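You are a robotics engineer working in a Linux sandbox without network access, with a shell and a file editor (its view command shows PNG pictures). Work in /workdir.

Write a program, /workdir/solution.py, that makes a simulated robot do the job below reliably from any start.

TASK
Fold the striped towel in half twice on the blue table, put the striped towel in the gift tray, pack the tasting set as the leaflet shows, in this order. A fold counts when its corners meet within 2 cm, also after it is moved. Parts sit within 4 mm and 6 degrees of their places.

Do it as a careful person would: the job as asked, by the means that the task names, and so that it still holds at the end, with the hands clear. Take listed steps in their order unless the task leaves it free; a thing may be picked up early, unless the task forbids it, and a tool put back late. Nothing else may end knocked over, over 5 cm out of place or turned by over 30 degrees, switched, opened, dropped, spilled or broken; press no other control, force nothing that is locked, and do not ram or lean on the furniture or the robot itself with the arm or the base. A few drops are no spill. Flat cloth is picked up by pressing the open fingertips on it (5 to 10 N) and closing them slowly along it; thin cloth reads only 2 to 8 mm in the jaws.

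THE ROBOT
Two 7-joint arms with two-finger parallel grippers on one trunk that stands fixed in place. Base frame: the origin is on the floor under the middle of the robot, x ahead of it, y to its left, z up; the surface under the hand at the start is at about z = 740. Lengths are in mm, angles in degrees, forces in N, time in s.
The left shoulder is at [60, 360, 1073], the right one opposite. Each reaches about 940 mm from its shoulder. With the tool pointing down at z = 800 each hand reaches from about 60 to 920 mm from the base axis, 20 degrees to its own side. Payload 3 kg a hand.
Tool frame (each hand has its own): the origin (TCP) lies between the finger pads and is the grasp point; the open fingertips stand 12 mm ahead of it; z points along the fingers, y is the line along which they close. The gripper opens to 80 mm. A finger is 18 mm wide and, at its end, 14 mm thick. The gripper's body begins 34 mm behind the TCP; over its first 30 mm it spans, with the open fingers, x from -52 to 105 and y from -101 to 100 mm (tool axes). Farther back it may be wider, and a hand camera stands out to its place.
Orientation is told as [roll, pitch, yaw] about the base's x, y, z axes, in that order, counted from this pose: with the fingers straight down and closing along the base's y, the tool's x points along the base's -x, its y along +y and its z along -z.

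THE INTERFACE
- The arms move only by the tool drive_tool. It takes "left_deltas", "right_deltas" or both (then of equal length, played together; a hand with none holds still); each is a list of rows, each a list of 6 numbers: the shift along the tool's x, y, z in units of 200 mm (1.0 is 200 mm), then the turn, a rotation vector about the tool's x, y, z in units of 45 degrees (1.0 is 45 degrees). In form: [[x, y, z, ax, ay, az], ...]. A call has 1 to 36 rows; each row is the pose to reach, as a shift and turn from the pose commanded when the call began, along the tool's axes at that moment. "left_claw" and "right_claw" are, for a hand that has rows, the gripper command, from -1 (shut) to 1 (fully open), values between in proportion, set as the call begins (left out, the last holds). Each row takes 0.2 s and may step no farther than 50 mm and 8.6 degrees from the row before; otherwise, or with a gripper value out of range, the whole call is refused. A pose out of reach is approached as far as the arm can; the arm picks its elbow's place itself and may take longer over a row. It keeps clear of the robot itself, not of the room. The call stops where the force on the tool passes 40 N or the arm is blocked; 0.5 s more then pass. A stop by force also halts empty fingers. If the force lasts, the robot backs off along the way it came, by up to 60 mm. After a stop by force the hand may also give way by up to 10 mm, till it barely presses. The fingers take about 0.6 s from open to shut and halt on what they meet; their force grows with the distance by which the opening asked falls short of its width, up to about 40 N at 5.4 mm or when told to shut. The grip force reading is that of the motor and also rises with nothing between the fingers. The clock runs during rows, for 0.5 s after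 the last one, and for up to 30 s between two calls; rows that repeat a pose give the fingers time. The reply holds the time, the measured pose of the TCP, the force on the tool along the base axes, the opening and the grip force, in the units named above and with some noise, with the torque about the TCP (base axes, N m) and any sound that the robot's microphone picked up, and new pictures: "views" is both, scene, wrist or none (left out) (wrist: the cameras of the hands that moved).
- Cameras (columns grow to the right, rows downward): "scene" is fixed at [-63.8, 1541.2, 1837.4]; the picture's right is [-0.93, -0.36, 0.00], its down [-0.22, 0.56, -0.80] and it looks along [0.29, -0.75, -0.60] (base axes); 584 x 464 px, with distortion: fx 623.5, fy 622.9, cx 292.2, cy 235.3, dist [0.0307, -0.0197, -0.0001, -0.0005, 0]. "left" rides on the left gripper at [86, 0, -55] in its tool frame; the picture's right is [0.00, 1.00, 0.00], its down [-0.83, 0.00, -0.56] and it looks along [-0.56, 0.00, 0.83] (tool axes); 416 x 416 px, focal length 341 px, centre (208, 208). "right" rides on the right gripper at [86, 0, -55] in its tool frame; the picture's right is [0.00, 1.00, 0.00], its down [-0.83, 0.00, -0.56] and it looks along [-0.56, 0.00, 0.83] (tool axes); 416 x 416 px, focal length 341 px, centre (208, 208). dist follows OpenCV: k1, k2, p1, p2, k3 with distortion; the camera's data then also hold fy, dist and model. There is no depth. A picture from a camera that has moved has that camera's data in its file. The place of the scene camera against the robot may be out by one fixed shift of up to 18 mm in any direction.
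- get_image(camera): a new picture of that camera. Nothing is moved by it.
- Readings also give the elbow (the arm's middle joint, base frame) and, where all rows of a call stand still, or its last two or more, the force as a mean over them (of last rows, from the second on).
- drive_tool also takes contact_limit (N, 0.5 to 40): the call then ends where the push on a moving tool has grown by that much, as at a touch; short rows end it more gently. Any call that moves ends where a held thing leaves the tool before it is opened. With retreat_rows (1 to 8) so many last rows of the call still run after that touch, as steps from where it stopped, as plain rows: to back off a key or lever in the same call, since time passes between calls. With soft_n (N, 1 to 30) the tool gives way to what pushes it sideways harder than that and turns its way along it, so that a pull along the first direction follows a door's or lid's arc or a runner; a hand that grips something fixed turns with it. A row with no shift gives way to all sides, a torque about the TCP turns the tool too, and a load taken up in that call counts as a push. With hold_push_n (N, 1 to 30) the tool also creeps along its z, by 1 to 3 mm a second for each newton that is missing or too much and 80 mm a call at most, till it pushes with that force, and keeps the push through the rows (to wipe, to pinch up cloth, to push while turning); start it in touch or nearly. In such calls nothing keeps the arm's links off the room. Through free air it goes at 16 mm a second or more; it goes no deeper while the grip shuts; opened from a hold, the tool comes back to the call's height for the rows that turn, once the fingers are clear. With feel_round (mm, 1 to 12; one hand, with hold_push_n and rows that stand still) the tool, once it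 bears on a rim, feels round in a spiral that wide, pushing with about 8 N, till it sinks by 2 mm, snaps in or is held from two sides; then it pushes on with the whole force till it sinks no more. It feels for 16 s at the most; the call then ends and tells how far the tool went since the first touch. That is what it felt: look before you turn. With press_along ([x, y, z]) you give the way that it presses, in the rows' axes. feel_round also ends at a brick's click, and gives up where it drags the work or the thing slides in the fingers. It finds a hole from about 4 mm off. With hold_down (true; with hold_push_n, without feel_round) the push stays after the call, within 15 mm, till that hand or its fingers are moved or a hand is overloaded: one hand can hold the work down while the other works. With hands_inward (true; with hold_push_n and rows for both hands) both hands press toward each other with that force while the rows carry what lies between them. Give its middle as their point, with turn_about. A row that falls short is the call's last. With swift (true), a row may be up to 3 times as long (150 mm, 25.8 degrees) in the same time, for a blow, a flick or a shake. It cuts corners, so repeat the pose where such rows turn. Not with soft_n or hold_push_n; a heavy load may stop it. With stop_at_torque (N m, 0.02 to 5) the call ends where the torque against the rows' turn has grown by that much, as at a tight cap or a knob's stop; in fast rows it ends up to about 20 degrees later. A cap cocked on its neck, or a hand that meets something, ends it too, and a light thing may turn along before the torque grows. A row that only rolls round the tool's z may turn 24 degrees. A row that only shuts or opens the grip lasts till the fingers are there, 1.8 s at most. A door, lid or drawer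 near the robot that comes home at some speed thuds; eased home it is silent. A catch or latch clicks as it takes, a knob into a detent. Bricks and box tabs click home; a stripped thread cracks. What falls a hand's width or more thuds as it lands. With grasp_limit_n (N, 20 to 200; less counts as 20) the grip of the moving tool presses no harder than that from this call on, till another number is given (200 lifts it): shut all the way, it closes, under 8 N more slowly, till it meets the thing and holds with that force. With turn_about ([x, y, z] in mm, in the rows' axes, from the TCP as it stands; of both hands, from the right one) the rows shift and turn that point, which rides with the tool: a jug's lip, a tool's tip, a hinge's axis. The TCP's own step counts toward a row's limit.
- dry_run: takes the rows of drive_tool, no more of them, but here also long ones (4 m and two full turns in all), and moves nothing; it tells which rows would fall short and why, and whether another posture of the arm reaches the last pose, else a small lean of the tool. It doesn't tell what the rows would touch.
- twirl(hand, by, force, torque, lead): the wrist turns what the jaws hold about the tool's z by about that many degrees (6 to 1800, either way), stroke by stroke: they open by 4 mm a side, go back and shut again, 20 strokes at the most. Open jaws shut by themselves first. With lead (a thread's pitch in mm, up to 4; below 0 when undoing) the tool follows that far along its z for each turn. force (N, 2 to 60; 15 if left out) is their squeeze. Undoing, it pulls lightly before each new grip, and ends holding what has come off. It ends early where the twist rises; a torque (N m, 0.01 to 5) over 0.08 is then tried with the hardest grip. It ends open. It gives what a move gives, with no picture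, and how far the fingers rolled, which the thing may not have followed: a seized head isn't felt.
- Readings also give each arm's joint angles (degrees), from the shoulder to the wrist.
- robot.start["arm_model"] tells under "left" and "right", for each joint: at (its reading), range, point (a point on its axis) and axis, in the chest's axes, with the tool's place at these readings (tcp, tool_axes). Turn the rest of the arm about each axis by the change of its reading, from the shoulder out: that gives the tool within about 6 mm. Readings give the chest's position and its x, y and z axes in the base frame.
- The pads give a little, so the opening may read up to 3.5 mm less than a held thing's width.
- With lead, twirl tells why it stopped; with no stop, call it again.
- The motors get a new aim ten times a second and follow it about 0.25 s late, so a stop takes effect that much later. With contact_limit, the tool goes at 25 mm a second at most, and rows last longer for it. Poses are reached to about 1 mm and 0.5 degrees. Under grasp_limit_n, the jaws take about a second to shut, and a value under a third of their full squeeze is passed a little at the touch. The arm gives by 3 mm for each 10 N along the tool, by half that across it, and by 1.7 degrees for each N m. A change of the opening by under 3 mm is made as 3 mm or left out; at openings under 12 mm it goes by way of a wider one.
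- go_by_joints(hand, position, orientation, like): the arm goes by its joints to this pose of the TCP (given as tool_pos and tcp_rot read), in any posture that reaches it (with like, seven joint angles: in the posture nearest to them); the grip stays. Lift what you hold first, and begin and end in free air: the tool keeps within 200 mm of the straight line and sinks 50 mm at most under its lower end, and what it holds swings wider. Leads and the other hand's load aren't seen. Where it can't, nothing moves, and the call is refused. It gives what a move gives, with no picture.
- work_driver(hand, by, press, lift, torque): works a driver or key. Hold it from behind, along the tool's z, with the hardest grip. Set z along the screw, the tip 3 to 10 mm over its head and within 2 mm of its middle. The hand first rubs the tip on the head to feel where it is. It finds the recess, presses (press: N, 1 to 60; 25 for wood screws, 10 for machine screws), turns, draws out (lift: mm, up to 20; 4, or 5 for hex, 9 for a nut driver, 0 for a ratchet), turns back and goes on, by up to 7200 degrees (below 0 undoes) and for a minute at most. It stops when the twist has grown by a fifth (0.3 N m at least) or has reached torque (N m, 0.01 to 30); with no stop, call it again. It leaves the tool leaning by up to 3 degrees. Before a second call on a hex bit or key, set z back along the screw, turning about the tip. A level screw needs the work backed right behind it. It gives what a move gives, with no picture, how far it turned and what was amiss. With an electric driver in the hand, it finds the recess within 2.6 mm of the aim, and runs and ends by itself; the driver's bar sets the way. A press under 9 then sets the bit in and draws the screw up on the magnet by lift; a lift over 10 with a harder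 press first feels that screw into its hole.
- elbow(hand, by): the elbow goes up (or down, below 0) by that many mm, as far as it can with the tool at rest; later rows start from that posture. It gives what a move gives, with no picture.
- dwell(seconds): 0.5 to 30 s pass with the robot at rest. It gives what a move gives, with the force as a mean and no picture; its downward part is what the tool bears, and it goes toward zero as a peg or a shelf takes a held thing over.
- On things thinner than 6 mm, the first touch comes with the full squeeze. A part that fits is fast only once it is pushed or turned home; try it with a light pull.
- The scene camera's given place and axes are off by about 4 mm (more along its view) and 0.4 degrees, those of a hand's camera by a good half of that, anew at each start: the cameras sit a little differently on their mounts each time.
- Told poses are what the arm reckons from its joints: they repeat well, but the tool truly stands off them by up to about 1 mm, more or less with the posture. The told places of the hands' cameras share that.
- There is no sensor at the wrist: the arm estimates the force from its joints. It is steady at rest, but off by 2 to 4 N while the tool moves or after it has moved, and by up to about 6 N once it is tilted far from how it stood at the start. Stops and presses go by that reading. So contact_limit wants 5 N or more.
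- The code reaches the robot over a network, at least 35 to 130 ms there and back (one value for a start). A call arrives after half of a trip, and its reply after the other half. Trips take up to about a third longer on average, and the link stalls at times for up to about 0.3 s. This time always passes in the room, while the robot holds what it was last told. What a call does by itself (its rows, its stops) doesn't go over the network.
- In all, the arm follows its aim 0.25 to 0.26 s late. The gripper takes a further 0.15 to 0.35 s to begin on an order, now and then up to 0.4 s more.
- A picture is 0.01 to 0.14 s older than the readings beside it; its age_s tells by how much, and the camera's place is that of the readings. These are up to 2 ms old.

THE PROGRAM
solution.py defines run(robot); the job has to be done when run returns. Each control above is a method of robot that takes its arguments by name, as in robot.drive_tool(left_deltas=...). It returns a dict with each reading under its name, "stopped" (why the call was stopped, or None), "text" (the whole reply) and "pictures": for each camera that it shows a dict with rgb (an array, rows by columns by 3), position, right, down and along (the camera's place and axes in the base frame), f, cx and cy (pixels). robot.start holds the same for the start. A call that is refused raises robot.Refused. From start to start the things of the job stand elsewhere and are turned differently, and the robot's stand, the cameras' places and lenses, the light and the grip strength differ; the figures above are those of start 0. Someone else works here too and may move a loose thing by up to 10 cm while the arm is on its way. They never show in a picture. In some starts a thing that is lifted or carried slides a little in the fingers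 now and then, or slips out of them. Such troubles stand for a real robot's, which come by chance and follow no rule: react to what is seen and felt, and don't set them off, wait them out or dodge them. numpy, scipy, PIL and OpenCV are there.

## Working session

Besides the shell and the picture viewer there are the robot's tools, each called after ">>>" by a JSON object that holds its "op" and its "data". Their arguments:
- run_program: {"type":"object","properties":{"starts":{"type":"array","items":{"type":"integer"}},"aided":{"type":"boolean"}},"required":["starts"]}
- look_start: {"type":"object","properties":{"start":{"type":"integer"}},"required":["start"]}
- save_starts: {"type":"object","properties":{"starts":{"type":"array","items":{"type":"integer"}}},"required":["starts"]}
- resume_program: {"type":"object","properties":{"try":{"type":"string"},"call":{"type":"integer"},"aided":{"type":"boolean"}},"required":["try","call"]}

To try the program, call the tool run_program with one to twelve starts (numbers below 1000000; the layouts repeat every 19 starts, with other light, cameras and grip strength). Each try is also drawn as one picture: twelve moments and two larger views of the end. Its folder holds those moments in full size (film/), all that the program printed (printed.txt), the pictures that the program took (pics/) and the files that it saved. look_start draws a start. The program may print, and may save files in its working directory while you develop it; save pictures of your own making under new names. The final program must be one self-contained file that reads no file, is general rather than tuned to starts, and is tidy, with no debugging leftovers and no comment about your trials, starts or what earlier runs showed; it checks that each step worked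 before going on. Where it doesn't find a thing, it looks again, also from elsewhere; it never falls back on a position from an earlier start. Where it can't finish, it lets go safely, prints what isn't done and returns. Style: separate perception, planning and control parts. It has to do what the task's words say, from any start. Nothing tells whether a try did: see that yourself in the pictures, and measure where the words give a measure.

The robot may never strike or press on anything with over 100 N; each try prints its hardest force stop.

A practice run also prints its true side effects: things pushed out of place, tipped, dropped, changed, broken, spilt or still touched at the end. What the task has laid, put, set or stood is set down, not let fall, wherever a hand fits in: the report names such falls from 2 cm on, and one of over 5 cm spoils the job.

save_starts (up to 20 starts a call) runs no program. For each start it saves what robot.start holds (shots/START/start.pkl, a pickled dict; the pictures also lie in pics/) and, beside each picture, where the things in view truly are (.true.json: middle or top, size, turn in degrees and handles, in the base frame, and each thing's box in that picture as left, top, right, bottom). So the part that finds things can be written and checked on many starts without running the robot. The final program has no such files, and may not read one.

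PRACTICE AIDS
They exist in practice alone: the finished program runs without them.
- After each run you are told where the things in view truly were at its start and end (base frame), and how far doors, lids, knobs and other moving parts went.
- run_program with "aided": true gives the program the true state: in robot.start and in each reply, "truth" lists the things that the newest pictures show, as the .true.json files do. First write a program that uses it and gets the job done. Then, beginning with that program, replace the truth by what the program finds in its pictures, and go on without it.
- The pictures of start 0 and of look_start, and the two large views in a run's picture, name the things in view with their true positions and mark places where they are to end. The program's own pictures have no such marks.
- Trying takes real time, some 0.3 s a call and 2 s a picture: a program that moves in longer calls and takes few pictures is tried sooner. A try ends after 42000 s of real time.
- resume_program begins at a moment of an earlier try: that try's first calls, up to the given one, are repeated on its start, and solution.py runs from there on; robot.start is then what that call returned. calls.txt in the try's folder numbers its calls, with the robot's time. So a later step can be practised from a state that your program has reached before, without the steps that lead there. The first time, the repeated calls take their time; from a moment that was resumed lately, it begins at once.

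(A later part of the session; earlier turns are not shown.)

```bash
cd /workdir; cat src/f_parts.py src/g_scene.py
```

```text
# ---------------------------------------------------------------- the parts of the tasting set

# A part is a stack of round sections. Each end of one shows discs, as (radius, paint), one over the other.
# Rims are its sharp circles seen from above: (radius, height, 1 or -1 if it gets brighter or darker outward, else 0).
# Skirts are the lower edges seen from the side: (radius, height). The jaws take it at grip, where it is width wide.
# Tilts are those at which it can rest on a level surface.
Section = namedtuple("Section", "radius low high wall top bottom")
Kind = namedtuple("Kind", "sections rims skirts grip width tilts")
Part = namedtuple("Part", "name foot axes score")
PART_RADIUS = 27.0


def caddy(paint):
    body = Section(25.0, 0, 64, paint + " wall", [(24.4, "tin")], [(25.0, paint)])
    return Kind([body], [(24.4, 64.3, 0)], [(25.0, 2.2)], 50, 50.0, (0, 90, 180))


def caddy_lid(paint):
    body = Section(27.0, 0, 18, paint + " wall", [(26.0, paint), (20.1, "gold"), (18.2, paint)], [(27.0, paint)])
    return Kind([body], [(18.25, 18.3, 1), (20.1, 18.3, -1), (25.4, 18.0, 0)], [(27.1, 1.1)], 15, 54.0, (0, 90, 180))


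KINDS = {
    "green caddy": caddy("green"),
    "red caddy": caddy("red"),
    "cup": Kind([Section(25.5, 0, 50, "china wall", [(25.5, "china"), (22.3, "grey")], [(25.5, "china")])],
                [(22.25, 49.8, 1), (25.5, 49.9, 0)], [(24.9, 3.7)], 41, 51.0, (0, 90, 180)),
    "green lid": caddy_lid("green"),
    "red lid": caddy_lid("red"),
    "infuser": Kind([Section(20.5, 0, 34, "steel wall", [], [(20.5, "steel")]),
                     Section(27.0, 34, 40, "steel wall", [(27.0, "steel"), (17.5, "grey")], [(27.0, "steel")])],
                    [(17.3, 38.9, 1), (27.05, 39.9, 0)], [(27.05, 33.9), (20.5, 2.7)], 43, 54.0, (0, 79, 180)),
    "cup lid": Kind([Section(16.0, 0, 7, "china wall", [], [(16.0, "china")]),
                     Section(27.0, 7, 11, "china", [(27.0, "china")], [(27.0, "china")]),
                     Section(8.2, 11, 25, "china", [(8.2, "china")], [])],
                    [(26.6, 10.6, 0), (8.1, 24.3, 0)], [(26.4, 7.6)], 24, 16.5, (0, 143)),
}
HULLS = {name: np.concatenate([ring(section.radius, height, 30)[0] for section in kind.sections
                               for height in (section.low, section.high)]) for name, kind in KINDS.items()}

# A paint's tint lies near a stretch of (redness, blueness), since walls mirror the table; then its brightness.
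PAINTS = {
    "table": ((-0.070, 0.100), (-0.095, 0.135), 0.020, (-2.1, -0.8)),
    "green": ((-0.330, -0.190), (-0.130, -0.070), 0.040, (-2.2, -0.7)),
    "green wall": ((-0.330, -0.190), (-0.150, 0.060), 0.040, (-2.4, -0.7)),
    "red": ((0.560, 0.000), (0.120, 0.000), 0.050, (-2.2, -0.5)),
    "red wall": ((0.560, 0.000), (0.020, 0.110), 0.045, (-2.4, -0.6)),
    "gold": ((-0.150, -0.150), (0.250, -0.110), 0.045, (-1.25, -0.4)),
    "tin": ((-0.040, 0.020), (-0.015, 0.020), 0.020, (-2.7, -1.4)),
    "grey": ((-0.025, 0.005), (-0.020, -0.005), 0.016, (-1.9, -0.9)),
    "china": ((-0.085, -0.005), (-0.070, 0.025), 0.016, (-1.15, -0.4)),
    "china wall": ((-0.085, 0.000), (-0.105, 0.100), 0.016, (-1.7, -0.6)),
    "steel": ((-0.030, 0.020), (-0.020, 0.005), 0.015, (-0.7, 0.0)),
    "steel wall": ((-0.025, 0.010), (-0.070, 0.090), 0.015, (-1.7, 0.0)),
}
OTHER_GROUNDS = {
    "towel": ((-0.013, -0.011), (-0.003, -0.020), 0.011, (-1.3, -0.3)),
    "insert": ((0.045, -0.133), (0.065, -0.146), 0.015, (-1.4, -0.7)),
    "tray": ((-0.015, 0.015), (0.010, -0.005), 0.020, (-3.2, -2.1)),
}


def by_score(part):
    return part.score


def tallness(name):
    return KINDS[name].sections[-1].high


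def centre(part):
    return part.foot + part.axes[:, 2] * tallness(part.name) / 2


def hull(part):
    """Points round the edges of a part."""
    return part.foot + HULLS[part.name] @ part.axes.T


def underside(part):
    """The height of a part's lowest point over the table."""
    return hull(part)[:, 2].min() - TABLE


def top(part):
    return hull(part)[:, 2].max() - TABLE


def tilt(part):
    return np.degrees(np.arccos(np.clip(part.axes[2, 2], -1, 1)))


def stands_on_table(part):
    return tilt(part) < 10 and underside(part) < 1


def upright(name, place, height=0.0):
    return Part(name, above(place, height), np.eye(3), 0.0)


def resting(name, place, height, axes):
    """A part that is turned in any way and rests on a surface at a height."""
    part = Part(name, np.zeros(3), axes, 0.0)
    return part._replace(foot=above(place - centre(part)[:2], height - hull(part)[:, 2].min()))


def stances(name, place, height, tilts):
    """The ways in which a part may have come to rest at a place."""
    return [resting(name, place, height, turn(Z, yaw) @ turn(Y, angle))
            for angle in tilts for yaw in range(0, 360 if angle % 180 else 1, 30)]


def paint_likeness(view):
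    """How much each pixel looks like any ground, then how much more like each other paint than like table."""
    def likeness(start, end, width, brightness):
        stretch, tint = np.float32(np.subtract(end, start)), tones[..., 1:] - np.float32(start)
        off = norm(tint - (tint @ stretch / (stretch @ stretch)).clip(0, 1)[..., None] * stretch) / width
        return np.exp(-0.5 * (off ** 2 + ((tones[..., 0] - tones[..., 0].clip(*brightness)) / 0.2) ** 2))

    rows, columns = np.indices(view.image.shape[:2])
    tones = tone(view.colour(np.stack([columns, rows], -1)))
    table, *others = (likeness(*paint) for paint in PAINTS.values())
    ground = np.max([table, *(0.8 * likeness(*paint) for paint in OTHER_GROUNDS.values())], 0)
    return np.stack([ground, *(each - 0.5 * table for each in others)])


def drawing(view, part, step):
    """Pixels, some mm apart, that a part and a band of table round it would cover, and their paints."""
    zoom = (centre(part) - view.origin) @ view.axes[:, 2] / view.focal / step
    size = int(130 / step)
    corner = view.project(centre(part)) - size / 2 / zoom

    def circle(radius, height):
        pixels = view.project(part.foot + ring(radius, height, 20)[0] @ part.axes.T)
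        return np.int32((pixels - corner) * zoom * 16)

    canvas = np.zeros((size, size), np.uint8)
    number = list(PAINTS).index
    eye = (view.origin - part.foot) @ part.axes[:, 2]
    for section in sorted(KINDS[part.name].sections, key=lambda each: -abs((each.low + each.high) / 2 - eye)):
        hull = cv2.convexHull(np.vstack([circle(section.radius, section.low), circle(section.radius, section.high)]))
        cv2.fillConvexPoly(canvas, hull, number(section.wall), shift=4)
        if not section.low < eye < section.high:
            height, discs = (section.high, section.top) if eye > section.low else (section.low, section.bottom)
            for radius, paint in discs:
                cv2.fillConvexPoly(canvas, circle(radius, height), number(paint), shift=4)
    rows, columns = np.nonzero(cv2.distanceTransform(np.uint8(canvas == 0), cv2.DIST_L2, 3) * step < 7.5)
    return corner + np.column_stack([columns, rows]) / zoom, canvas[rows, columns]


def best_match(views, likenesses, part, reach, step):
    """The part moved to where, within reach, the views look most like it."""
    steps = np.arange(-reach, reach + 0.1, step)
    shifts = np.stack(np.meshgrid(steps, steps, [0.0]), -1).reshape(-1, 3)
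    total, seen = np.zeros(len(shifts)), np.zeros(len(shifts))
    for view, likeness in zip(views, likenesses):
        moved = view.project(centre(part) + shifts)
        if (centre(part) - view.origin) @ view.axes[:, 2] < 90 or not view.shows(moved).any():
            continue
        pixels, paints = drawing(view, part, min(step, 3.5))
        u, v = np.int32(pixels + (moved - view.project(centre(part)))[:, None] + 0.5).clip(0, likeness.shape[1] - 1).T
        values, used = likeness[paints[:, None], v, u], np.unique(paints)
        band = paints == 0
        values[band] -= 0.5 * likeness[used[1:, None, None], v[band], u[band]].max(0, initial=0)
        members = np.float32(paints == used[:, None])
        areas, shown = members.sum(1, keepdims=True), members @ np.isfinite(values)
        weights = shown / np.sqrt(areas) / np.sqrt(areas).sum()
        total += (weights * np.sqrt((members @ np.nan_to_num(values) / np.maximum(shown, 1)).clip(0))).sum(0)
        seen += weights.sum(0)
    scores = (total / np.maximum(seen, 0.85)) ** 2
    return part._replace(foot=part.foot + shifts[np.argmax(scores)], score=scores.max())


def recognise(views, guesses, is_possible, least):
    """The upright guesses that the views bear out, best first: each part once, and no two in one place."""
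    likenesses = [paint_likeness(view) for view in views]
    rough = sorted(filter(is_possible, (best_match(views, likenesses, guess, 25, 5.0) for guess in guesses)), key=by_score)
    fine = [best_match(views, likenesses, part, 4.5, 1.5) for part in rough[-60:] if part.score > least - 0.15]
    parts = {}
    for part in sorted(fine, key=by_score, reverse=True):
        taken = any(apart(part.foot, other.foot) < 38 for other in parts.values())
        if part.score > least and part.name not in parts and not taken:
            parts[part.name] = part
    return parts


def locate(views, guesses, reach, is_possible, settled):
    """Of guesses at one part in any stance, the one that colours and edges together bear out best."""
    likenesses = [paint_likeness(view) for view in views]
    rough = sorted(filter(is_possible, (best_match(views, likenesses, guess, reach, 5.0) for guess in guesses)), key=by_score)
    fits = filter(is_possible, (settled(measure_free(views, part, 8, 12)) for part in rough[-50:]))
    return max((fit._replace(score=fit.score * best_match(views, likenesses, fit, 3, 1.5).score) for fit in fits),
               key=by_score, default=None)


def likely_places(views, table):
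    """Places, 50 mm apart, near which something small stands out from the table."""
    standing_out = (usually(blueness(tones) < 0.15, tones) for tones in (overhead(views, h) for h in (15, 50)))
    things = np.any([morph(mask, cv2.MORPH_OPEN, 15) & ~morph(mask, cv2.MORPH_OPEN, 110) for mask in standing_out], 0)
    return np.unique(np.round(MAP[things & on_table(table, MAP)][:, :2] / 50), axis=0) * 50


def part_outline(name, foot, axes, view, whole):
    """A part's rims, and with whole also its skirts and flanks: points, tangents, which show, which get brighter."""
    def curve(points, tangents, shown=True, change=0):
        return points, tangents * (change or 1), np.full(len(points), shown), np.full(len(points), change != 0)

    def circle(radius, height, faces_eye, change=0):
        points, tangents = ring(radius, height)
        near_side = (points[:, :2] @ eye[:2] > 1.5 * radius ** 2) & (change == 0)
        return curve(points, tangents, faces_eye | near_side, change)

    kind, eye = KINDS[name], (view.origin - foot) @ axes
    curves = [circle(radius, height, eye[2] > height, change) for radius, height, change in kind.rims]
    curves += [circle(radius, height, eye[2] < height) for radius, height in kind.skirts if whole]
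    body = kind.sections[0]
    for side in (1, -1) if whole and body.high > 30 else ():
        flank = body.radius * heading(bearing(eye) + side * np.degrees(np.arccos(min(body.radius / norm(eye[:2]), 1))))
        curves.append(curve(*line(flank + Z * 6, flank + Z * (body.high - 12), 16)))
    points, tangents, shown, brighter = joined(curves)
    rays, heights = eye - points, points[:, 2]
    for section in kind.sections:
        between = (heights < section.low - 1) & (eye[2] > section.low) | (heights > section.high + 1) & (eye[2] < section.high)
        for height in (section.low, section.high):
            crossing = points + rays * (height - points[:, 2:]) / rays[:, 2:]
            shown &= ~between | (norm(crossing[:, :2]) > section.radius + 0.5)
    return foot + points @ axes.T, tangents @ axes.T, shown, brighter


def fit_part(views, name, place, guess, spread, reaches, whole=False):
    """Fits the values from which place gives a part's foot and axes."""
    brighter = part_outline(name, *place(guess), views[0], whole)[3]
    fit = fit_outline(views, lambda values, view: part_outline(name, *place(values), view, whole)[:3], guess, spread,
                      reaches, lambda profiles: np.where(brighter[:, None], brightening(profiles), contrast(profiles)))
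    return Part(name, *place(fit.values), fit.support)


def measure_standing(view, part):
    """The exact place of an upright part; its score is the share of its rims that were found."""
    def place(values):
        return np.r_[values, part.foot[2]], np.eye(3)

    return fit_part([view], part.name, place, part.foot[:2], [5.0, 5.0], (8, 4, 3))


def measure_free(views, part, rise, swing):
    """The exact place of a part that may be higher or lower and turned otherwise than was thought."""
    def place(values):
        change = Rotation.from_rotvec(part.axes[:, :2] @ np.radians(values[3:])).as_matrix()
        return centre(part) + values[:3] + change @ (part.foot - centre(part)), change @ part.axes

    return fit_part(views, part.name, place, np.zeros(5), [6.0, 6.0, rise, swing, swing], (10, 6, 3), True)


def measure_held(view, part):
    """The exact place of a part in the jaws, which may have slid and turned between the pads."""
    position, rotation = view.tool

    def place(values):
        swing = turn(rotation[:, 1], values[3])
        return position + rotation @ values[:3] + swing @ (part.foot - position), swing @ part.axes

    def fit(guess, spread):
        return fit_part([view], part.name, place, np.array(guess, float), spread, (14, 8, 4, 3), True)

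    firm = fit((0, 0, 0, 0), [1.0, 1.0, 0.7, 1.5])
    slid = max((fit((x, 0, z, swing), [3, 1, 3, 5]) for x in (0, -6, 6, -12, 12) for z in (0, 6, 12, -5) for swing in (0, -12, 12)),
               key=by_score)
    return slid if slid.score > firm.score + 0.22 else firm


# ---------------------------------------------------------------- the scene as a whole

# In packing order, as the leaflet shows: the hole, the part it sits on, its foot's height as it enters and when home,
# and whether it has to be pressed on.
Seat = namedtuple("Seat", "hole base entry home snaps", defaults=[False])
SEATS = {
    "green caddy": Seat(-1, None, INSERT_TOP, TRAY_FLOOR),
    "red caddy": Seat(1, None, INSERT_TOP, TRAY_FLOOR),
    "cup": Seat(0, None, INSERT_TOP, TRAY_FLOOR),
    "green lid": Seat(-1, "green caddy", 69.0, 54.0, True),
    "red lid": Seat(1, "red caddy", 69.0, 54.0, True),
    "infuser": Seat(0, "cup", 55.0, 21.0),
    "cup lid": Seat(0, "infuser", 61.0, 54.0),
}


class Scene:
    """What is known of the table and of the things on it."""

    def __init__(self, views, table, tray, towel):
        self.table, self.tray, self.towel = table, tray, towel
        self.loose, self.packed = {}, {}
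        known = bare_table(views) | tray.covers(MAP, 15) | self.on_towel(MAP, 15) | ~on_table(table, MAP)
        clutter = morph(morph(~known, cv2.MORPH_OPEN, 80), cv2.MORPH_DILATE, 36) & ~known
        outside, inside = (cv2.distanceTransform(np.uint8(mask), cv2.DIST_L2, 5) for mask in (~clutter, clutter))
        self.clutter = CELL * (outside - inside)

    def from_clutter(self, points):
        """The distance from the big things that are no part of the job."""
        cells = np.int32((points[..., :2] - MAP_CORNER) / CELL).clip(0, np.subtract(MAP.shape[:2], 1))
        return self.clutter[cells[..., 0], cells[..., 1]]

    def on_towel(self, points, margin):
        low, high = self.towel.min(0) - margin, self.towel.max(0) + margin
        return ((points[..., :2] > low) & (points[..., :2] < high)).all(-1)

    def touches_towel(self, part):
        return cv2.pointPolygonTest(np.float32(self.towel), centre(part)[:2].tolist(), True) > -PART_RADIUS - 8

    def parts(self, but_at=None):
        """All parts, or all but those at a place."""
        parts = [*self.loose.values(), *self.packed.values()]
        return [part for part in parts if but_at is None or apart(centre(part), but_at) > 20]

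    def update(self, found):
        """Takes in newly found loose parts and forgets any that were thought to stand in their places."""
        kept = {name: part for name, part in self.loose.items()
                if all(apart(centre(part), centre(new)) > 38 for new in found.values())}
        self.loose = {**kept, **found}

    def move_tray(self, tray):
        self.tray = tray
        self.packed = {name: upright(name, tray.hole(SEATS[name].hole), SEATS[name].home) for name in self.packed}

    def is_home(self, part):
        seat = SEATS[part.name]
        return tilt(part) < 10 and norm(part.foot - above(self.tray.hole(seat.hole), seat.home)) < 7

    def is_possible(self, part):
        """Whether a part could be there: clear of the clutter, and on top of any other part in its place."""
        beneath = [other for other in self.parts() if apart(centre(part), centre(other)) < 35]
        return self.from_clutter(part.foot) > 15 and all(top(part) > top(other) - 2 and underside(part) > 15 for other in beneath)

    def supports(self, name, place):
        """The heights at which a part could rest near a place."""
        heights = [top(part) for part in self.parts() if apart(place, centre(part)) < 50]
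        heights += [SEATS[name].home] * any(apart(place, self.tray.hole(index)) < 50 for index in (-1, 0, 1))
        return heights + ([TOWEL_IN_TRAY, INSERT_TOP] if self.tray.covers(place, 35) else [0.0])

    def settled(self, part):
        """A measured part without the small errors that its resting on a level surface rules out."""
        angle = min(KINDS[part.name].tilts, key=lambda each: abs(each - tilt(part)))
        on_table = underside(part) < 12 and not self.tray.covers(centre(part), 25)
        if abs(angle - tilt(part)) > (25 if on_table else 10):
            return part
        level = resting(part.name, centre(part)[:2], 0, turn(Z, bearing(part.axes[:, 2])) @ turn(Y, angle))
        rise = 0 if on_table else max(centre(part)[2] - centre(level)[2], 0)
        return level._replace(foot=level.foot + Z * rise, score=part.score)

    def open_places(self, views):
        return [place for place in likely_places(views, self.table)
                if self.from_clutter(place) > 0 and not self.tray.covers(place, 10)]

    def find_parts(self, views, least):
        """The loose parts that stand on the table."""
        guesses = [upright(name, place) for place in self.open_places(views) for name in KINDS if name not in self.packed]
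        return recognise(views, guesses, lambda part: self.from_clutter(part.foot) > 15, least)

    def spot(self, views, name, empty):
        """Where a lost part seems to lie, on the table or in the tray, away from places that proved empty."""
        def is_possible(part):
            return self.is_possible(part) and all(apart(centre(part), place) > 30 for place in empty)

        grid = MAP[::16, ::16, :2]
        guesses = [guess for place in [*self.open_places(views), *grid[self.tray.covers(grid, 35)]]
                   for height in self.supports(name, place) for guess in stances(name, place, height, KINDS[name].tilts)]
        return locate(views, guesses, 25, is_possible, self.settled)

    def examine(self, views, name, place):
        """Just how a part lies that is near a place."""
        tilts = range(0, 181, 30) if self.tray.covers(place, 50) else KINDS[name].tilts
        guesses = [guess for height in self.supports(name, place) for guess in stances(name, place, height, tilts)]
        return locate(views, guesses, 20, self.is_possible, self.settled)


def measure_seat(view, scene, name):
    """The exact place of the hole or of the part that a part goes into, and the share of its rims found."""
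    seat = SEATS[name]
    if seat.base:
        base = measure_standing(view, scene.packed[seat.base])
        return Fit(base.foot[:2], base.score)
    return fit_outline([view], hole_outline, scene.tray.hole(seat.hole), [5.0, 5.0], (12, 6, 3), gilding)


def lies_in_tray(patch, tray):
    """Whether the towel's patch lies within the tray's compartment."""
    return patch is not None and tray.contains(MAP[patch], 8).mean() > 0.93
```

```bash
cd /workdir; cat src/a_head.py src/b_view.py src/c_fit.py src/i_rig.py
```

```text
"""Fold the striped towel twice, lay it in the gift tray and pack the tasting set.

Lengths are in mm and angles in degrees, in the robot's base frame. A pose is a pair
(position, rotation matrix). The file has four parts: perception, planning, control, the job.
"""
from collections import namedtuple
from contextlib import suppress

import cv2
import numpy as np
from scipy.optimize import minimize
from scipy.spatial.transform import Rotation

X, Y, Z = np.eye(3)
HANDS = ("left", "right")
OTHER, SIDE = {"left": "right", "right": "left"}, {"left": 1, "right": -1}
SHOULDER = {"left": np.array([60.0, 360.0]), "right": np.array([60.0, -360.0])}
TABLE = 740.0
CAMERA_AT, CAMERA_ALONG = np.array([86.0, 0.0, -55.0]), np.array([-0.5615, 0.0, 0.8275])


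class Trouble(Exception):
    """A step that could not be done."""


class OutOfReach(Trouble):
    """A pose that the arm could not take."""


def norm(v):
    return np.linalg.norm(v, axis=-1)


def unit(v):
    return v / norm(v)[..., None]


def heading(angle):
    """Level unit vectors at the given angles from the x axis."""
    a = np.radians(angle)
    return np.stack([np.cos(a), np.sin(a), np.zeros_like(a)], -1)


def bearing(v):
    return float(np.degrees(np.arctan2(v[1], v[0])))


def wrap(angle, middle=0.0, period=360.0):
    return (angle - middle + period / 2) % period - period / 2 + middle


def above(point, height):
    """The point at a height over the table."""
    return np.array([point[0], point[1], TABLE + height])


def apart(a, b):
    """Level distance."""
    return norm(np.asarray(a)[..., :2] - np.asarray(b)[..., :2])


def turn(axis, angle):
    return Rotation.from_rotvec(np.radians(angle) * np.asarray(axis)).as_matrix()


def attitude(yaw, pitch=0.0, roll=0.0):
    return Rotation.from_euler("xyz", [roll, pitch, yaw], degrees=True).as_matrix() @ np.diag([-1.0, 1.0, -1.0])


# ======================================================================================
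# Perception
# ======================================================================================

TABLE_COLOUR = np.array([0.20, 0.28, 0.39], np.float32)


class View:
    """A hand camera's picture, colour-balanced, with the camera's corrected place."""

    def __init__(self, picture, tool, gap, mount=np.zeros(3), balance=1.0):
        self.tool, self.gap, self.skips_fingers = tool, gap, True
        self.origin = picture["position"] + tool[1] @ mount
        self.axes = np.column_stack([picture["right"], picture["down"], picture["along"]])
        self.focal, self.centre = picture["f"], np.array([picture["cx"], picture["cy"]]) - 0.5
        self.image = cv2.GaussianBlur(np.float32(picture["rgb"]), (0, 0), 0.8) * np.float32(balance)

    def project(self, points):
        local = (points - self.origin) @ self.axes
        return local[..., :2] / np.maximum(local[..., 2:], 1e-3) * self.focal + self.centre

    def shows(self, pixels):
        """Whether pixels lie in the picture and off the fingers."""
        u, v = pixels[..., 0], pixels[..., 1]
        rows, columns = self.image.shape[:2]
        fingers = (v > 0.715 * rows) & (np.abs(u - self.centre[0]) > 1.55 * self.gap - 10)
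        return (u > 1) & (v > 1) & (u < columns - 2) & (v < rows - 2) & ~(fingers & self.skips_fingers)

    def colour(self, pixels):
        """The colours at pixels; NaN where they are not seen."""
        flat = np.float32(np.clip(pixels, -9, 9999)).reshape(-1, 2)
        grid = np.resize(flat, (len(flat) // 1024 + 1, 1024, 2))
        colours = cv2.remap(self.image, grid, None, cv2.INTER_LINEAR).reshape(-1, 3)[:len(flat)]
        return np.where(self.shows(pixels)[..., None], colours.reshape(*pixels.shape[:-1], 3), np.nan)

    def sample(self, points):
        return self.colour(self.project(points))


def tone(colours):
    """Colours as log brightness, redness and blueness."""
    total = colours.sum(-1) + 0.06
    red, green, blue = np.moveaxis(colours, -1, 0)
    return np.stack([np.log(total / 3), (red - green) / total, (blue - green) / total], -1)


def table_balance(view):
    """The gains that give the table, the commonest bluish colour in the view, its usual colour."""
    colours = view.sample(plane_grid((350, 900), (-650, 650), 6, 0)).reshape(-1, 3)
    colours = colours[colours.min(-1) > 12]
    logs = np.log(colours)
    tints = logs[:, ::2] - logs[:, 1:2]
    blueness = tints[:, 1] - tints[:, 0]
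    chosen = blueness > np.percentile(blueness, 70)
    for _ in range(10):
        chosen = norm(tints - np.median(tints[chosen], 0)) < 0.12
    return TABLE_COLOUR / np.median(colours[chosen], 0)


def plane_grid(xs, ys, step, height):
    x, y = np.meshgrid(np.arange(*xs, step), np.arange(*ys, step), indexing="ij")
    return np.stack([x, y, np.full(x.shape, TABLE + height)], -1)



# ---------------------------------------------------------------- fitting outlines to edges

Fit = namedtuple("Fit", "values support")


def contrast(profiles):
    """Strength of any change of colour along profiles."""
    return norm(np.diff(np.sqrt(profiles), axis=1))


def brightening(profiles):
    return np.diff(np.sqrt(profiles.sum(-1)), axis=1)


def find_edges(view, points, tangents, reach, strength):
    """The strongest edge across an outline near each of its points: pixels, normals, which were found and seen.

    An outline runs anticlockwise as the camera sees it; profiles run from its inside outward.
    """
    pixels = view.project(points)
    normals = unit(view.project(points + tangents) - pixels)[:, ::-1] * [-1, 1]
    steps = np.arange(-reach - 1, reach + 1.1, 0.5)
    profiles = view.colour(pixels[:, None] + steps[:, None] * normals[:, None])
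    seen = ~np.isnan(profiles).any((1, 2))
    middles = steps[:-1] + 0.25
    slopes = cv2.GaussianBlur(np.nan_to_num(strength(profiles)), (5, 1), 1.0)
    peak = np.argmax(slopes * np.exp(-0.5 * (middles / reach) ** 2), 1).clip(1, len(middles) - 2)
    before, at, after = (slopes[np.arange(len(peak)), peak + k] for k in (-1, 0, 1))
    offsets = middles[peak] + (0.25 * (after - before) / np.maximum(2 * at - before - after, 1e-9)).clip(-0.5, 0.5)
    return pixels + offsets[:, None] * normals, normals, seen & (at > 0.007) & (np.abs(offsets) < reach), seen


def fit_outline(views, outline, guess, spread, reaches, strength=contrast):
    """Fits the values that place a thing to the edges in the views, searching ever nearer to its outline.

    outline(values, view) gives its points, their tangents and which of them that view should show.
    """
    values = np.array(guess, float)

    def misses(trial):
        return np.concatenate([((view.project(outline(trial, view)[0][used]) - pixels) * normals).sum(1)
                               for view, used, pixels, normals in matches])

    for reach in reaches:
        matches, sought = [], 0
        for view in views:
            points, tangents, shown = outline(values, view)
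            pixels, normals, found, seen = find_edges(view, points, tangents, reach, strength)
            used = found & shown
            matches.append((view, used, pixels[used], normals[used]))
            sought += (seen & shown).sum()
        errors = misses(values)
        slopes = np.column_stack([misses(values + 0.01 * step) - errors for step in np.diag(spread)]) / 0.01
        change = np.zeros(len(values))
        for soft in np.geomspace(reach, max(reach / 5, 0.7), 6):
            weighted = slopes.T / (1 + ((errors + slopes @ change) / soft) ** 2) ** 2 / 4
            change = -np.linalg.solve(weighted @ slopes + np.eye(len(values)), weighted @ errors + (values - guess) / spread)
        values = values + change * spread
    return Fit(values, (np.abs(misses(values)) < 1.3).sum() / max(sought, 0.3 * shown.sum(), 1))


def ring(radius, height, step=5.0):
    angles = np.arange(0, 360, step)
    return heading(angles) * radius + Z * height, heading(angles + 90)


def line(start, end, count):
    return np.linspace(start, end, count), np.tile(unit(np.subtract(end, start)), (count, 1))


def joined(curves):
    return tuple(np.concatenate(column) for column in zip(*curves))


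# ---------------------------------------------------------------- the camera's place on the hand

PAD_EDGES = np.array([[(8.8, 8.0, 9.7), (8.8, 2.0, 9.7)],
                      [(8.8, 9.3, -5.0), (8.8, 9.3, 8.0)],
                      [(-5.0, 7.9, -5.7), (7.0, 7.9, -5.7)]])


def pad_outline(mount, view):
    """The edges of the two dark finger pads as a camera that is off by the mount would see them."""
    edges = PAD_EDGES + Y * view.gap / 2
    points, tangents = joined(line(*ends, 12) for ends in np.concatenate([edges, edges[:, ::-1] * [1, -1, 1]]))
    position, rotation = view.tool
    return position + (points - mount[..., None, :]) @ rotation.T, tangents @ rotation.T, np.full(len(points), True)


def find_mount(view):
    """How far the camera sits from its told place, along the tool's axes, from where it sees the pads."""
    view.skips_fingers = False
    points, tangents, _ = pad_outline(np.zeros(3), view)
    normals = unit(view.project(points + tangents) - view.project(points))[:, ::-1] * [-1, 1]
    across, along = np.arange(-7, 7.1, 0.5), np.arange(-11, 11.1, 1.0)
    shifts = np.stack(np.meshgrid(across, across, along), -1).reshape(-1, 3) @ view.axes.T @ view.tool[1]
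    pixels = view.project(pad_outline(shifts, view)[0])
    outside, inside = (np.log(view.colour(pixels + side * normals).sum(-1) + 0.05) for side in (2, -2))
    best = shifts[np.argmax(np.nan_to_num(outside - inside).clip(-0.2, 0.5).mean(1))]
    return fit_outline([view], pad_outline, best, [3.0] * 3, (4, 2), brightening)


class Camera:
    """A hand's camera, which learns its colour cast and its place on the mount from its own pictures."""

    def __init__(self):
        self.balance, self.mounts = None, []

    def view(self, picture, tool, gap):
        if self.balance is None:
            self.balance = table_balance(View(picture, tool, gap))
        if 58 < gap < 72 and len(self.mounts) < 9:
            fit = find_mount(View(picture, tool, gap, balance=self.balance))
            self.mounts += [fit.values] * int(fit.support > 0.7)
        return View(picture, tool, gap, np.median(self.mounts or [np.zeros(3)], 0), self.balance)


# ======================================================================================
# Control
# ======================================================================================

def rotation_vector(start, end):
    return Rotation.from_matrix(start.T @ end).as_rotvec()


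def rows_along(paths, step, spin):
    """Poses that lead the hands through their paths together, at most a step and a spin apart."""
    count = max(map(len, paths.values()))
    paths = {hand: path + path[-1:] * (count - len(path)) for hand, path in paths.items()}
    rows = {hand: [] for hand in paths}
    for k in range(count - 1):
        legs = {hand: (path[k + 1][0] - path[k][0], rotation_vector(path[k][1], path[k + 1][1])) for hand, path in paths.items()}
        pieces = int(np.ceil(max(max(norm(shift) / step, np.degrees(norm(swing)) / spin, 1) for shift, swing in legs.values())))
        for hand, (shift, swing) in legs.items():
            position, rotation = paths[hand][k]
            rows[hand] += [(position + t * shift, rotation @ Rotation.from_rotvec(t * swing).as_matrix())
                           for t in np.arange(1, pieces + 1) / pieces]
    return rows


class Rig:
    """The two hands and their cameras."""

    def __init__(self, robot):
        self.robot, self.readings = robot, robot.start
        self.cameras = {hand: Camera() for hand in HANDS}
        self.heard_snap = False

    def pose(self, hand):
        roll, pitch, yaw = self.readings[hand + "_tcp_rot"]
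        return np.array(self.readings[hand + "_tool_pos"], float), attitude(yaw, pitch, roll)

    def gap(self, hand):
        return self.readings[hand + "_finger_gap"]

    def play(self, rows, jaws=None, **options):
        """One call of the robot, with the jaws' opening in mm; tells why it was stopped, if it was."""
        for hand, poses in rows.items():
            position, rotation = self.pose(hand)
            options[hand + "_deltas"] = [np.r_[(p - position) @ rotation / 200, rotation_vector(rotation, r) * 4 / np.pi].tolist()
                                         for p, r in poses]
            if jaws is not None:
                options[hand + "_claw"] = float(jaws / 40 - 1)
        self.readings = self.robot.drive_tool(**options)
        self.heard_snap |= "snap" in self.readings["text"]
        return self.readings["stopped"]

    def stay(self, hands, rows=1, **options):
        return self.play({hand: [self.pose(hand)] * rows for hand in hands}, **options)

    def set_jaws(self, hands, opening, **options):
        """Opens or shuts the jaws; as a stop by force halts them, they are then told again."""
        if self.stay(hands, jaws=opening, **options):
            self.stay(hands, 2, jaws=opening)

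    def move(self, paths, step=45.0, spin=7.5, **options):
        """Moves hands along paths; tells whether the touch that was felt for came."""
        rows = rows_along({hand: [self.pose(hand), *path] for hand, path in paths.items()}, step, spin)
        for first in range(0, max(map(len, rows.values())), 36):
            batch = {hand: poses[first:first + 36] for hand, poses in rows.items()}
            stopped = self.play(batch, **options)
            if stopped and "as much as was asked" in stopped:
                return True
            if stopped:
                raise Trouble(stopped.split(";")[0])
            if "short by" in self.readings["text"] and any(norm(self.pose(hand)[0] - batch[hand][-1][0]) > 8 for hand in batch):
                raise OutOfReach("a pose is out of reach")
        return False

    def shift(self, hands, *shifts, **options):
        """Moves hands through places given from where they are."""
        return self.move({hand: [shifted(self.pose(hand), shift) for shift in shifts] for hand in hands}, **options)

    def feel(self, hand, pose, step=4.0):
        """Goes slowly toward a pose; tells whether something was met."""
        return self.move({hand: [pose]}, step, contact_limit=6)

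    def look(self, *hands):
        self.stay(hands, views="wrist")
        return [self.cameras[hand].view(self.readings["pictures"][hand], self.pose(hand), self.gap(hand)) for hand in hands]

    def press_on_cloth(self, hand, pose, opening, push, **options):
        """Sets the open fingertips on the cloth that lies at a pose."""
        self.move({hand: [shifted(pose, Z * 17)]}, 12, jaws=opening)
        self.stay([hand], 5, hold_push_n=push, **options)

    def pinch(self, hand, pose, opening, push):
        """Gathers the cloth that lies at a pose, a little below the hand, between the fingertips."""
        for more in (0, 2, 4):
            self.press_on_cloth(hand, pose, opening, push + more)
            self.set_jaws([hand], 0, grasp_limit_n=30, hold_push_n=push + more)
            if self.gap(hand) > 1.5:
                return
            self.move({hand: [self.pose(hand)] * 3 + [shifted(pose, Z * 45)]}, jaws=opening)
        raise Trouble("the towel could not be pinched")

    def is_contorted(self, hand):
        """Whether the elbow has drifted far from the upright plane of the arm."""
        return np.abs(self.readings[hand + "_joint angles"][2:5:2]).max() > 25

    def straighten(self, hand, place):
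        """Brings the arm to its plain posture, with the fingers straight down at a place, if it can."""
        _, shoulder, _, elbow, _, wrist, _ = self.readings[hand + "_joint angles"]
        yaw = twisted(hand, place, 0)
        like = [-SIDE[hand] * yaw, -abs(shoulder), 0, elbow, 0, wrist, 0]
        with suppress(self.robot.Refused):
            self.readings = self.robot.go_by_joints(hand=hand, position=place.tolist(), orientation=[0, 0, yaw], like=like)
```

```bash
cd /workdir; cat dev/wrap.py dev/lib.py dev/dslib.py dev/rec.sh dev/x_drop.py dev/x_pack.py dev/build.sh
```

```text
# ---- development logging
import pickle as _pk, inspect as _in, time as _t, traceback as _tb, builtins as _b
_LOG=open('log.txt','w'); _S=dict(rig=None,shots=[],truth=None,calls=0)
np.set_printoptions(precision=1,suppress=True,linewidth=250,legacy='1.25')
def log(*a):
    r=_S['rig']; _LOG.write('%5.1f #%d '%(r.readings['time'] if r else 0,_S['calls'])+' '.join(str(x) for x in a)+'\n'); _LOG.flush()
def print(*a): log('PRINT',*a); _b.print('t%.0f'%_S['rig'].readings['time'],*a)
def _things():
    t=_S['truth']; return (t['things'] if isinstance(t,dict) else t) or []
def _stack(): return [f.function for f in _in.stack(0)[2:] if f.function not in('w','run','_run','<lambda>','<module>','<dictcomp>','<listcomp>') and not f.function.startswith('_')][:6]
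def _fmt(x):
    if isinstance(x,Part): return '%s %s tilt %.1f sc %.2f'%(x.name,x.foot-Z*TABLE*(x.foot[2]>500),tilt(x),x.score)
    if isinstance(x,Option): return '(%s yaw %.0f pitch %.0f cost %.0f)'%(x.hand,x.yaw,x.pitch,x.cost)
    if isinstance(x,Fit): return '%s sup %.2f'%(x.values,x.support)
    if isinstance(x,dict): return '; '.join(_fmt(v) for v in x.values())
    if isinstance(x,np.ndarray): return str(x.round(1).tolist())
    if isinstance(x,(View,Scene,list,Worker)) or callable(x): return ''
    return str(x)
def _near(p):
    L=[o for o in _things() if 'centre' in o and 'size' in o and o['size'][0]<60]
    if not L: return ''
    o=min(L,key=lambda o:norm(np.array(o['centre'])-centre(p))); return 'TRUE %s d%s tilt %s'%(o['name'],(np.array(o['centre'])-centre(p)).round(1).tolist(),o['tilt'])
def _towel():
    for o in _things():
        if o['name']=='striped towel' and 'own_corners' in o:
            c=np.array(o['own_corners']); return 'TRUE %s pairs %.0f %.0f all %.0f'%(c.astype(int).tolist(),norm(c[0]-c[1]),norm(c[2]-c[3]),max(norm(p-q) for p in c for q in c))
    return ''
def _wrap(owner,name,after=None,before=False):
    f=globals()[name] if owner is None else getattr(owner,name)
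    def w(*a,**k):
        if before: log('>',name,*[t for t in map(_fmt,a) if t])
        t0=_t.process_time(); r=f(*a,**k)
        if after and after(r,*a)!='': log(' ',name,after(r,*a),'(%.1fs)'%(_t.process_time()-t0) if _t.process_time()-t0>1 else '')
        return r
    if owner is None: globals()[name]=w
    else: setattr(owner,name,w)
_play=Rig.play
def _newplay(s,rows,jaws=None,**o):
    r=_play(s,rows,jaws,**o); R=s.readings; _S['calls']+=1
    if R.get('truth') is not None:
        old=[o for o in _things() if 'centre' in o and 'own_corners' not in o]; _S['truth']=R['truth']; new=[o for o in _things() if 'centre' in o and 'own_corners' not in o]
        if [o['name'] for o in old]==[o['name'] for o in new]:
            for a,b in zip(old,new):
                if norm(np.subtract(a['centre'],b['centre']))>8 and all(apart(b['centre'],s.pose(h)[0])>25 or s.gap(h)>56 or s.gap(h)<8 for h in HANDS): log('  MOVED',a['name'],a['centre'],b['centre'],'tilt',b.get('tilt'),[s.pose(h)[0].round() for h in rows],_stack()[:3])
    extra=[l[:170] for l in R['text'].split('\n') if 'short by' in l or 'heard' in l]
    if (r and 'as much as' not in r) or extra: log('  !',(r or '')[:90],extra,[(R[h+'_tool_pos'],[int(a) for a in R[h+'_joint angles']]) for h in rows],_stack()[:4])
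    if any(f in _stack() for f in('fold_again','lay_in_tray')) and not any(f in _stack() for f in('inspect_towel','draw_to_edge','travel','watch')): log('  .',_towel(),[(np.array(R[h+'_tool_pos'])-Z*TABLE).round().tolist() for h in rows])
    for c,p in R['pictures'].items():
        _S['shots'].append(dict({k:v for k,v in p.items() if k!='rgb'},png=cv2.imencode('.png',p['rgb'])[1],tag='/'.join(_stack()[2:5]),cam=c,truth=R.get('truth'),tcp=s.pose(c),gap=s.gap(c),call=_S['calls'],time=R['time'],held=dict((h,tuple(v)) for h,v in _S['w'].held.items()),joints=R[c+'_joint angles']))
    if R['pictures'] and len(_S['shots'])%6==0: _pk.dump(_S['shots'],open('shots.pkl','wb'))
    return r
Rig.play=_newplay
_J=lambda s,h:[int(a) for a in s.readings[h+'_joint angles']]
_st=Rig.straighten
def _newst(s,h,p): _st(s,h,p); log('  straighten',h,_J(s,h)); _S['calls']+=1
Rig.straighten=_newst
_wrap(Folder,'scoop_up',lambda r,s,*a:'gaps %s %s'%(s.rig.gap('left'),s.rig.gap('right')))
_wrap(Packer,'is_seated',lambda r,s,h:'' if r else 'NOT SEATED')
_wrap(Rig,'pinch',lambda r,s,h,*a:(h,s.gap(h),_J(s,h)))
_wrap(Rig,'feel',lambda r,s,h,p,*a:'%s z %.1f off %s j %s'%(r,s.pose(h)[0][2]-TABLE,_fmt(s.pose(h)[0]-p[0]),_J(s,h)[2:]))
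_wrap(None,'find_cloth',lambda r,*a:r is not None and '%s sides %s %s'%(_fmt(r),np.array(sides(r)),_towel()))
_wrap(None,'find_tray',lambda r,*a:r)
_wrap(None,'lies_in_tray',lambda r,p,t:'share_in_tray %s %s'%(p is not None and round(t.contains(MAP[p],8).mean(),2),_towel()))
_wrap(None,'blue_begins',lambda r,v,x,a,b,h,*k:'%.1f from %.1f %s'%(r,x,_towel()) if h else '')
_wrap(None,'landing',lambda r,s,h,held,*a:'%s %s tilt %.0f dir %.0f'%(_fmt(r[0]),wrist_angles(h,r),tilt(in_base(held,r)),bearing(in_base(held,r).axes[:,2])))
_wrap(None,'measure_seat',lambda r,*a:_fmt(r))
_wrap(None,'measure_held',lambda r,v,p:'%s moved %s %s'%(_fmt(r),_fmt((r.foot-p.foot)@v.tool[1]),_near(r)))
_wrap(None,'measure_standing',lambda r,v,p:_fmt(r)+' '+_near(r)) if 0 else None
_wrap(Scene,'find_parts',lambda r,*a:'; '.join('%s %s %.2f'%(n,p.foot[:2].round().astype(int),p.score) for n,p in r.items()))
for _n in('spot','examine'): _wrap(Scene,_n,lambda r,*a:'None' if r is None else '%s c%s t%.0f dir %.0f sc %.2f %s'%(r.name,(centre(r)-Z*TABLE).round().astype(int),tilt(r),bearing(r.axes[:,2]),r.score,_near(r)))
_wrap(Packer,'confirm',lambda r,s,h,p:'%s moved %.1f %s'%(_fmt(r),apart(r.foot,p.foot),_near(r)))
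for _n in 'pick set_down insert free_hands stand_up'.split(): _wrap(Packer,_n,before=True)
for _n in 'fold_once fold_again lay_in_tray'.split(): _wrap(Folder,_n,before=True)
_wrap(Packer,'pack',lambda r,s,n:_fmt(s.scene.packed[n])+' '+_near(s.scene.packed[n]) if n in s.scene.packed else '')
_wrap(Worker,'survey',lambda r,s:(s.scene.table,[np.median(c.mounts,0) for c in s.rig.cameras.values()],[len(c.mounts) for c in s.rig.cameras.values()]))
_init=Worker.__init__
def _newinit(s,robot): _init(s,robot); _S['rig']=s.rig; _S['w']=s
Worker.__init__=_newinit
_run=run
def run(robot):
    try: _run(robot)
    except Exception: log(_tb.format_exc()); raise
    finally: log('END'); _pk.dump(_S['shots'],open('shots.pkl','wb'))
import sys,glob,re,os; sys.path.insert(0,'/workdir/dev')
from util import truth,layout,get,start
from shots import load,montage,disp
from col import T,allruns
for f in sorted(glob.glob('/workdir/src/[a-z]_*.py')): exec(compile(open(f).read(),f,'exec'))
np.set_printoptions(precision=2,suppress=True,linewidth=200)
import pickle
try: MOUNTS=pickle.load(open('/workdir/tmp/mounts.pkl','rb'))
except Exception: MOUNTS={}
def views(run,s,raw=False):
    L=load(run,s); bal={}; out=[]
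    for p in L:
        if p['cam'] not in HANDS: continue
        if p['cam'] not in bal: bal[p['cam']]=table_balance(View(p,p['tcp'],p['gap']))
        v=View(p,p['tcp'],p['gap'],np.zeros(3) if raw else MOUNTS.get((s,p['cam']),np.zeros(3)),bal[p['cam']]); v.tag=p['tag']; v.cam=p['cam']; v.truth=T(p) if p['truth'] else None; out.append(v)
    return out
def runsof(r): return sorted(int(re.search(r'start(\d+)',f).group(1)) for f in glob.glob(f'/workdir/runs/{r}_start*/shots.pkl'))
def named(t):
    o={}
    for n,k in(('tasting cup','cup'),('cup infuser','infuser'),('cup lid','cup lid')):
        for q in get(t,n): o[k]=q
    for n,k in(('tea caddy','caddy'),('caddy lid','lid')):
        q=get(t,n)
        if len(q)==2: o['green '+k],o['red '+k]=q
    return o
def show(v,marks=(),label='',k=1):
    im=np.clip(v.image[...,::-1]*330,0,255).astype(np.uint8); im=cv2.resize(im,None,fx=k,fy=k)
    for pts,col in marks:
        for u in (np.reshape(pts,(-1,2))+.5)*k:
            if np.all(np.abs(u)<5000): cv2.circle(im,(int(u[0]),int(u[1])),1,col,-1)
    im=im[::-1,::-1].copy(); cv2.putText(im,label,(3,410*k),0,.6*k,(0,255,255),2); return im
def dviews(run,s):
    cams={h:Camera() for h in HANDS}; out=[]
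    for p in load(run,s):
        v=cams[p['cam']].view(p,p['tcp'],p['gap']); v.p=p; v.truth=T(p) if p['truth'] else None; out.append(v)
    return out
def truepart(v,c): return min([o for o in v.truth if 'centre' in o and 'size' in o and o['size'][0]<60],key=lambda o:norm(np.array(o['centre'])-c))
exec(open('/workdir/dev/lib.py').read())
import warnings; warnings.simplefilter('ignore')
def _mk(d):
    v=View.__new__(View); v.__dict__.update(d); v.image=np.float32(v.image); return v
DS={k:[(c,t,o,_mk(d)) for c,t,o,d in g] for k,g in pickle.load(open('/workdir/tmp/ds.pkl','rb')).items()}
def crop(v,c,marks=(),label='',half=55,size=150):
    u=v.project(c); z=v.focal/((c-v.origin)@v.axes[:,2]); k=size/(2*half*z)
    M=np.array([[k,0,size/2-k*u[0]],[0,k,size/2-k*u[1]]])
    im=cv2.warpAffine(np.clip(v.image[...,::-1]*400,0,255).astype(np.uint8),M,(size,size))
    for pts,col in marks:
        for p in np.reshape(pts,(-1,2))@M[:,:2].T+M[:,2]:
            if np.all(np.abs(p)<5000): cv2.circle(im,(int(p[0]),int(p[1])),1,col,-1)
    im=im[::-1,::-1].copy(); cv2.putText(im,label,(2,size-4),0,.38,(0,255,255),1); return im
def grid(ims,n):
    ims=ims+[np.zeros_like(ims[0])]*(-len(ims)%n)
    return np.vstack([np.hstack(ims[i:i+n]) for i in range(0,len(ims),n)])
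#!/bin/bash
# rec.sh RUN_startN : the recovery parts of a log
awk '/SABOTAGE|left the tool|PRINT/{on=1} on{print} / pack /{on=0}' runs/$1/log.txt | grep -v "measure_seat\|measure_held\|free_hands\|stand_up [a-z ]*$\|find_parts\|sabotage\.\|> insert\|  \. " | sed 's/ TRUE [a-z ]* d/ d/; s/\[array(\[[^]]*\])\]//; s/\.0\b//g; s/, /,/g; s/  */ /g' | cut -c1-${2:-150}
_insert=Packer.insert; _SAB={}
def _sab(s,option):
    rig,hand=s.rig,option.hand; name=s.held[hand].name
    if not _SAB:
        rng=np.random.default_rng(int(abs(rig.robot.start['left_tool_pos'][1])*10)+SEED); _SAB['rng']=rng
        for n in rng.choice(list(SEATS),NDROP,replace=False): _SAB[n]=rng.choice(KINDS_OF_DROP)
        if FIXED: _SAB.update(FIXED)
    kind=_SAB.pop(name,None); rng=_SAB['rng']
    if kind is None: return _insert(s,option)
    log('SABOTAGE',name,kind); held=s.held[hand]; sc=s.scene
    def at(place,height,rot): return resting(name,place[:2],height,rot@held.axes).foot-rot@held.foot,rot
    if kind=='carry':
        goal=aim_pose(name,sc.tray.hole(SEATS[name].hole),option); way=s.way(hand,goal)
        ks=[k for k,p in enumerate(way[:-3]) if sc.tray.covers(p[0],70)] or [len(way)//2]; k=int(rng.choice(ks))
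        s.travel(hand,way[k]); rig.move({hand:way[k+1:k+5]},jaws=76); rig.stay([hand],jaws=0); raise Trouble('sabotage')
    if kind=='aim': s.travel(hand,aim_pose(name,sc.tray.hole(SEATS[name].hole),option))
    elif kind=='towel': p=sc.tray.compartment()+rng.uniform(-50,50,2); s.travel(hand,at(p,55,attitude(twisted(hand,p,0),rng.uniform(0,30))))
    elif kind=='rim': p=sc.tray.compartment()+heading(sc.tray.row)[:2]*104*np.sign(heading(sc.tray.row)[1]); s.travel(hand,at(p,44,attitude(twisted(hand,p,0),option.pitch)))
    else:
        p=free_spot(sc,name,np.array([480,SIDE[hand]*100.]),[hand],room=150,reach=560)[0]
        s.travel(hand,at(p,35 if kind=='side' else 90,attitude(twisted(hand,p,rng.uniform(60,100)),option.pitch+(60 if 'lid' not in name else 85))))
    rig.stay([hand],3,jaws=75); rig.shift([hand],Z*40); rig.stay([hand],jaws=0)
    raise Trouble('sabotage')
Packer.insert=_sab
FIXED=None; SEED=0; NDROP=3; KINDS_OF_DROP=['aim','aim','carry','carry','carry','carry','towel','rim']
def _run(robot):
    w=Folder(robot)
    for h in HANDS: w.rig.move({h:[shifted(w.rig.pose(h),Z*max(0,1000-w.rig.pose(h)[0][2]))]})
    w.survey(); w.pack_set(); w.check_result()
NDROP=0; FIXED={'green caddy':'side','cup':'side','green lid':'high','infuser':'side','cup lid':'high'}
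#!/bin/bash
# build.sh [extra files...]  -> solution.py ; "final" builds without logging
cd /workdir
if [ "$1" = final ]; then cat src/[a-z]_*.py > solution.py; else cat src/[a-z]_*.py dev/wrap.py "$@" > solution.py; fi
python3 -m pyflakes solution.py 2>/dev/null | grep -v "redefinition\|imported but" ; python3 -c "import ast;ast.parse(open('/workdir/solution.py').read())" && wc -l solution.py
```

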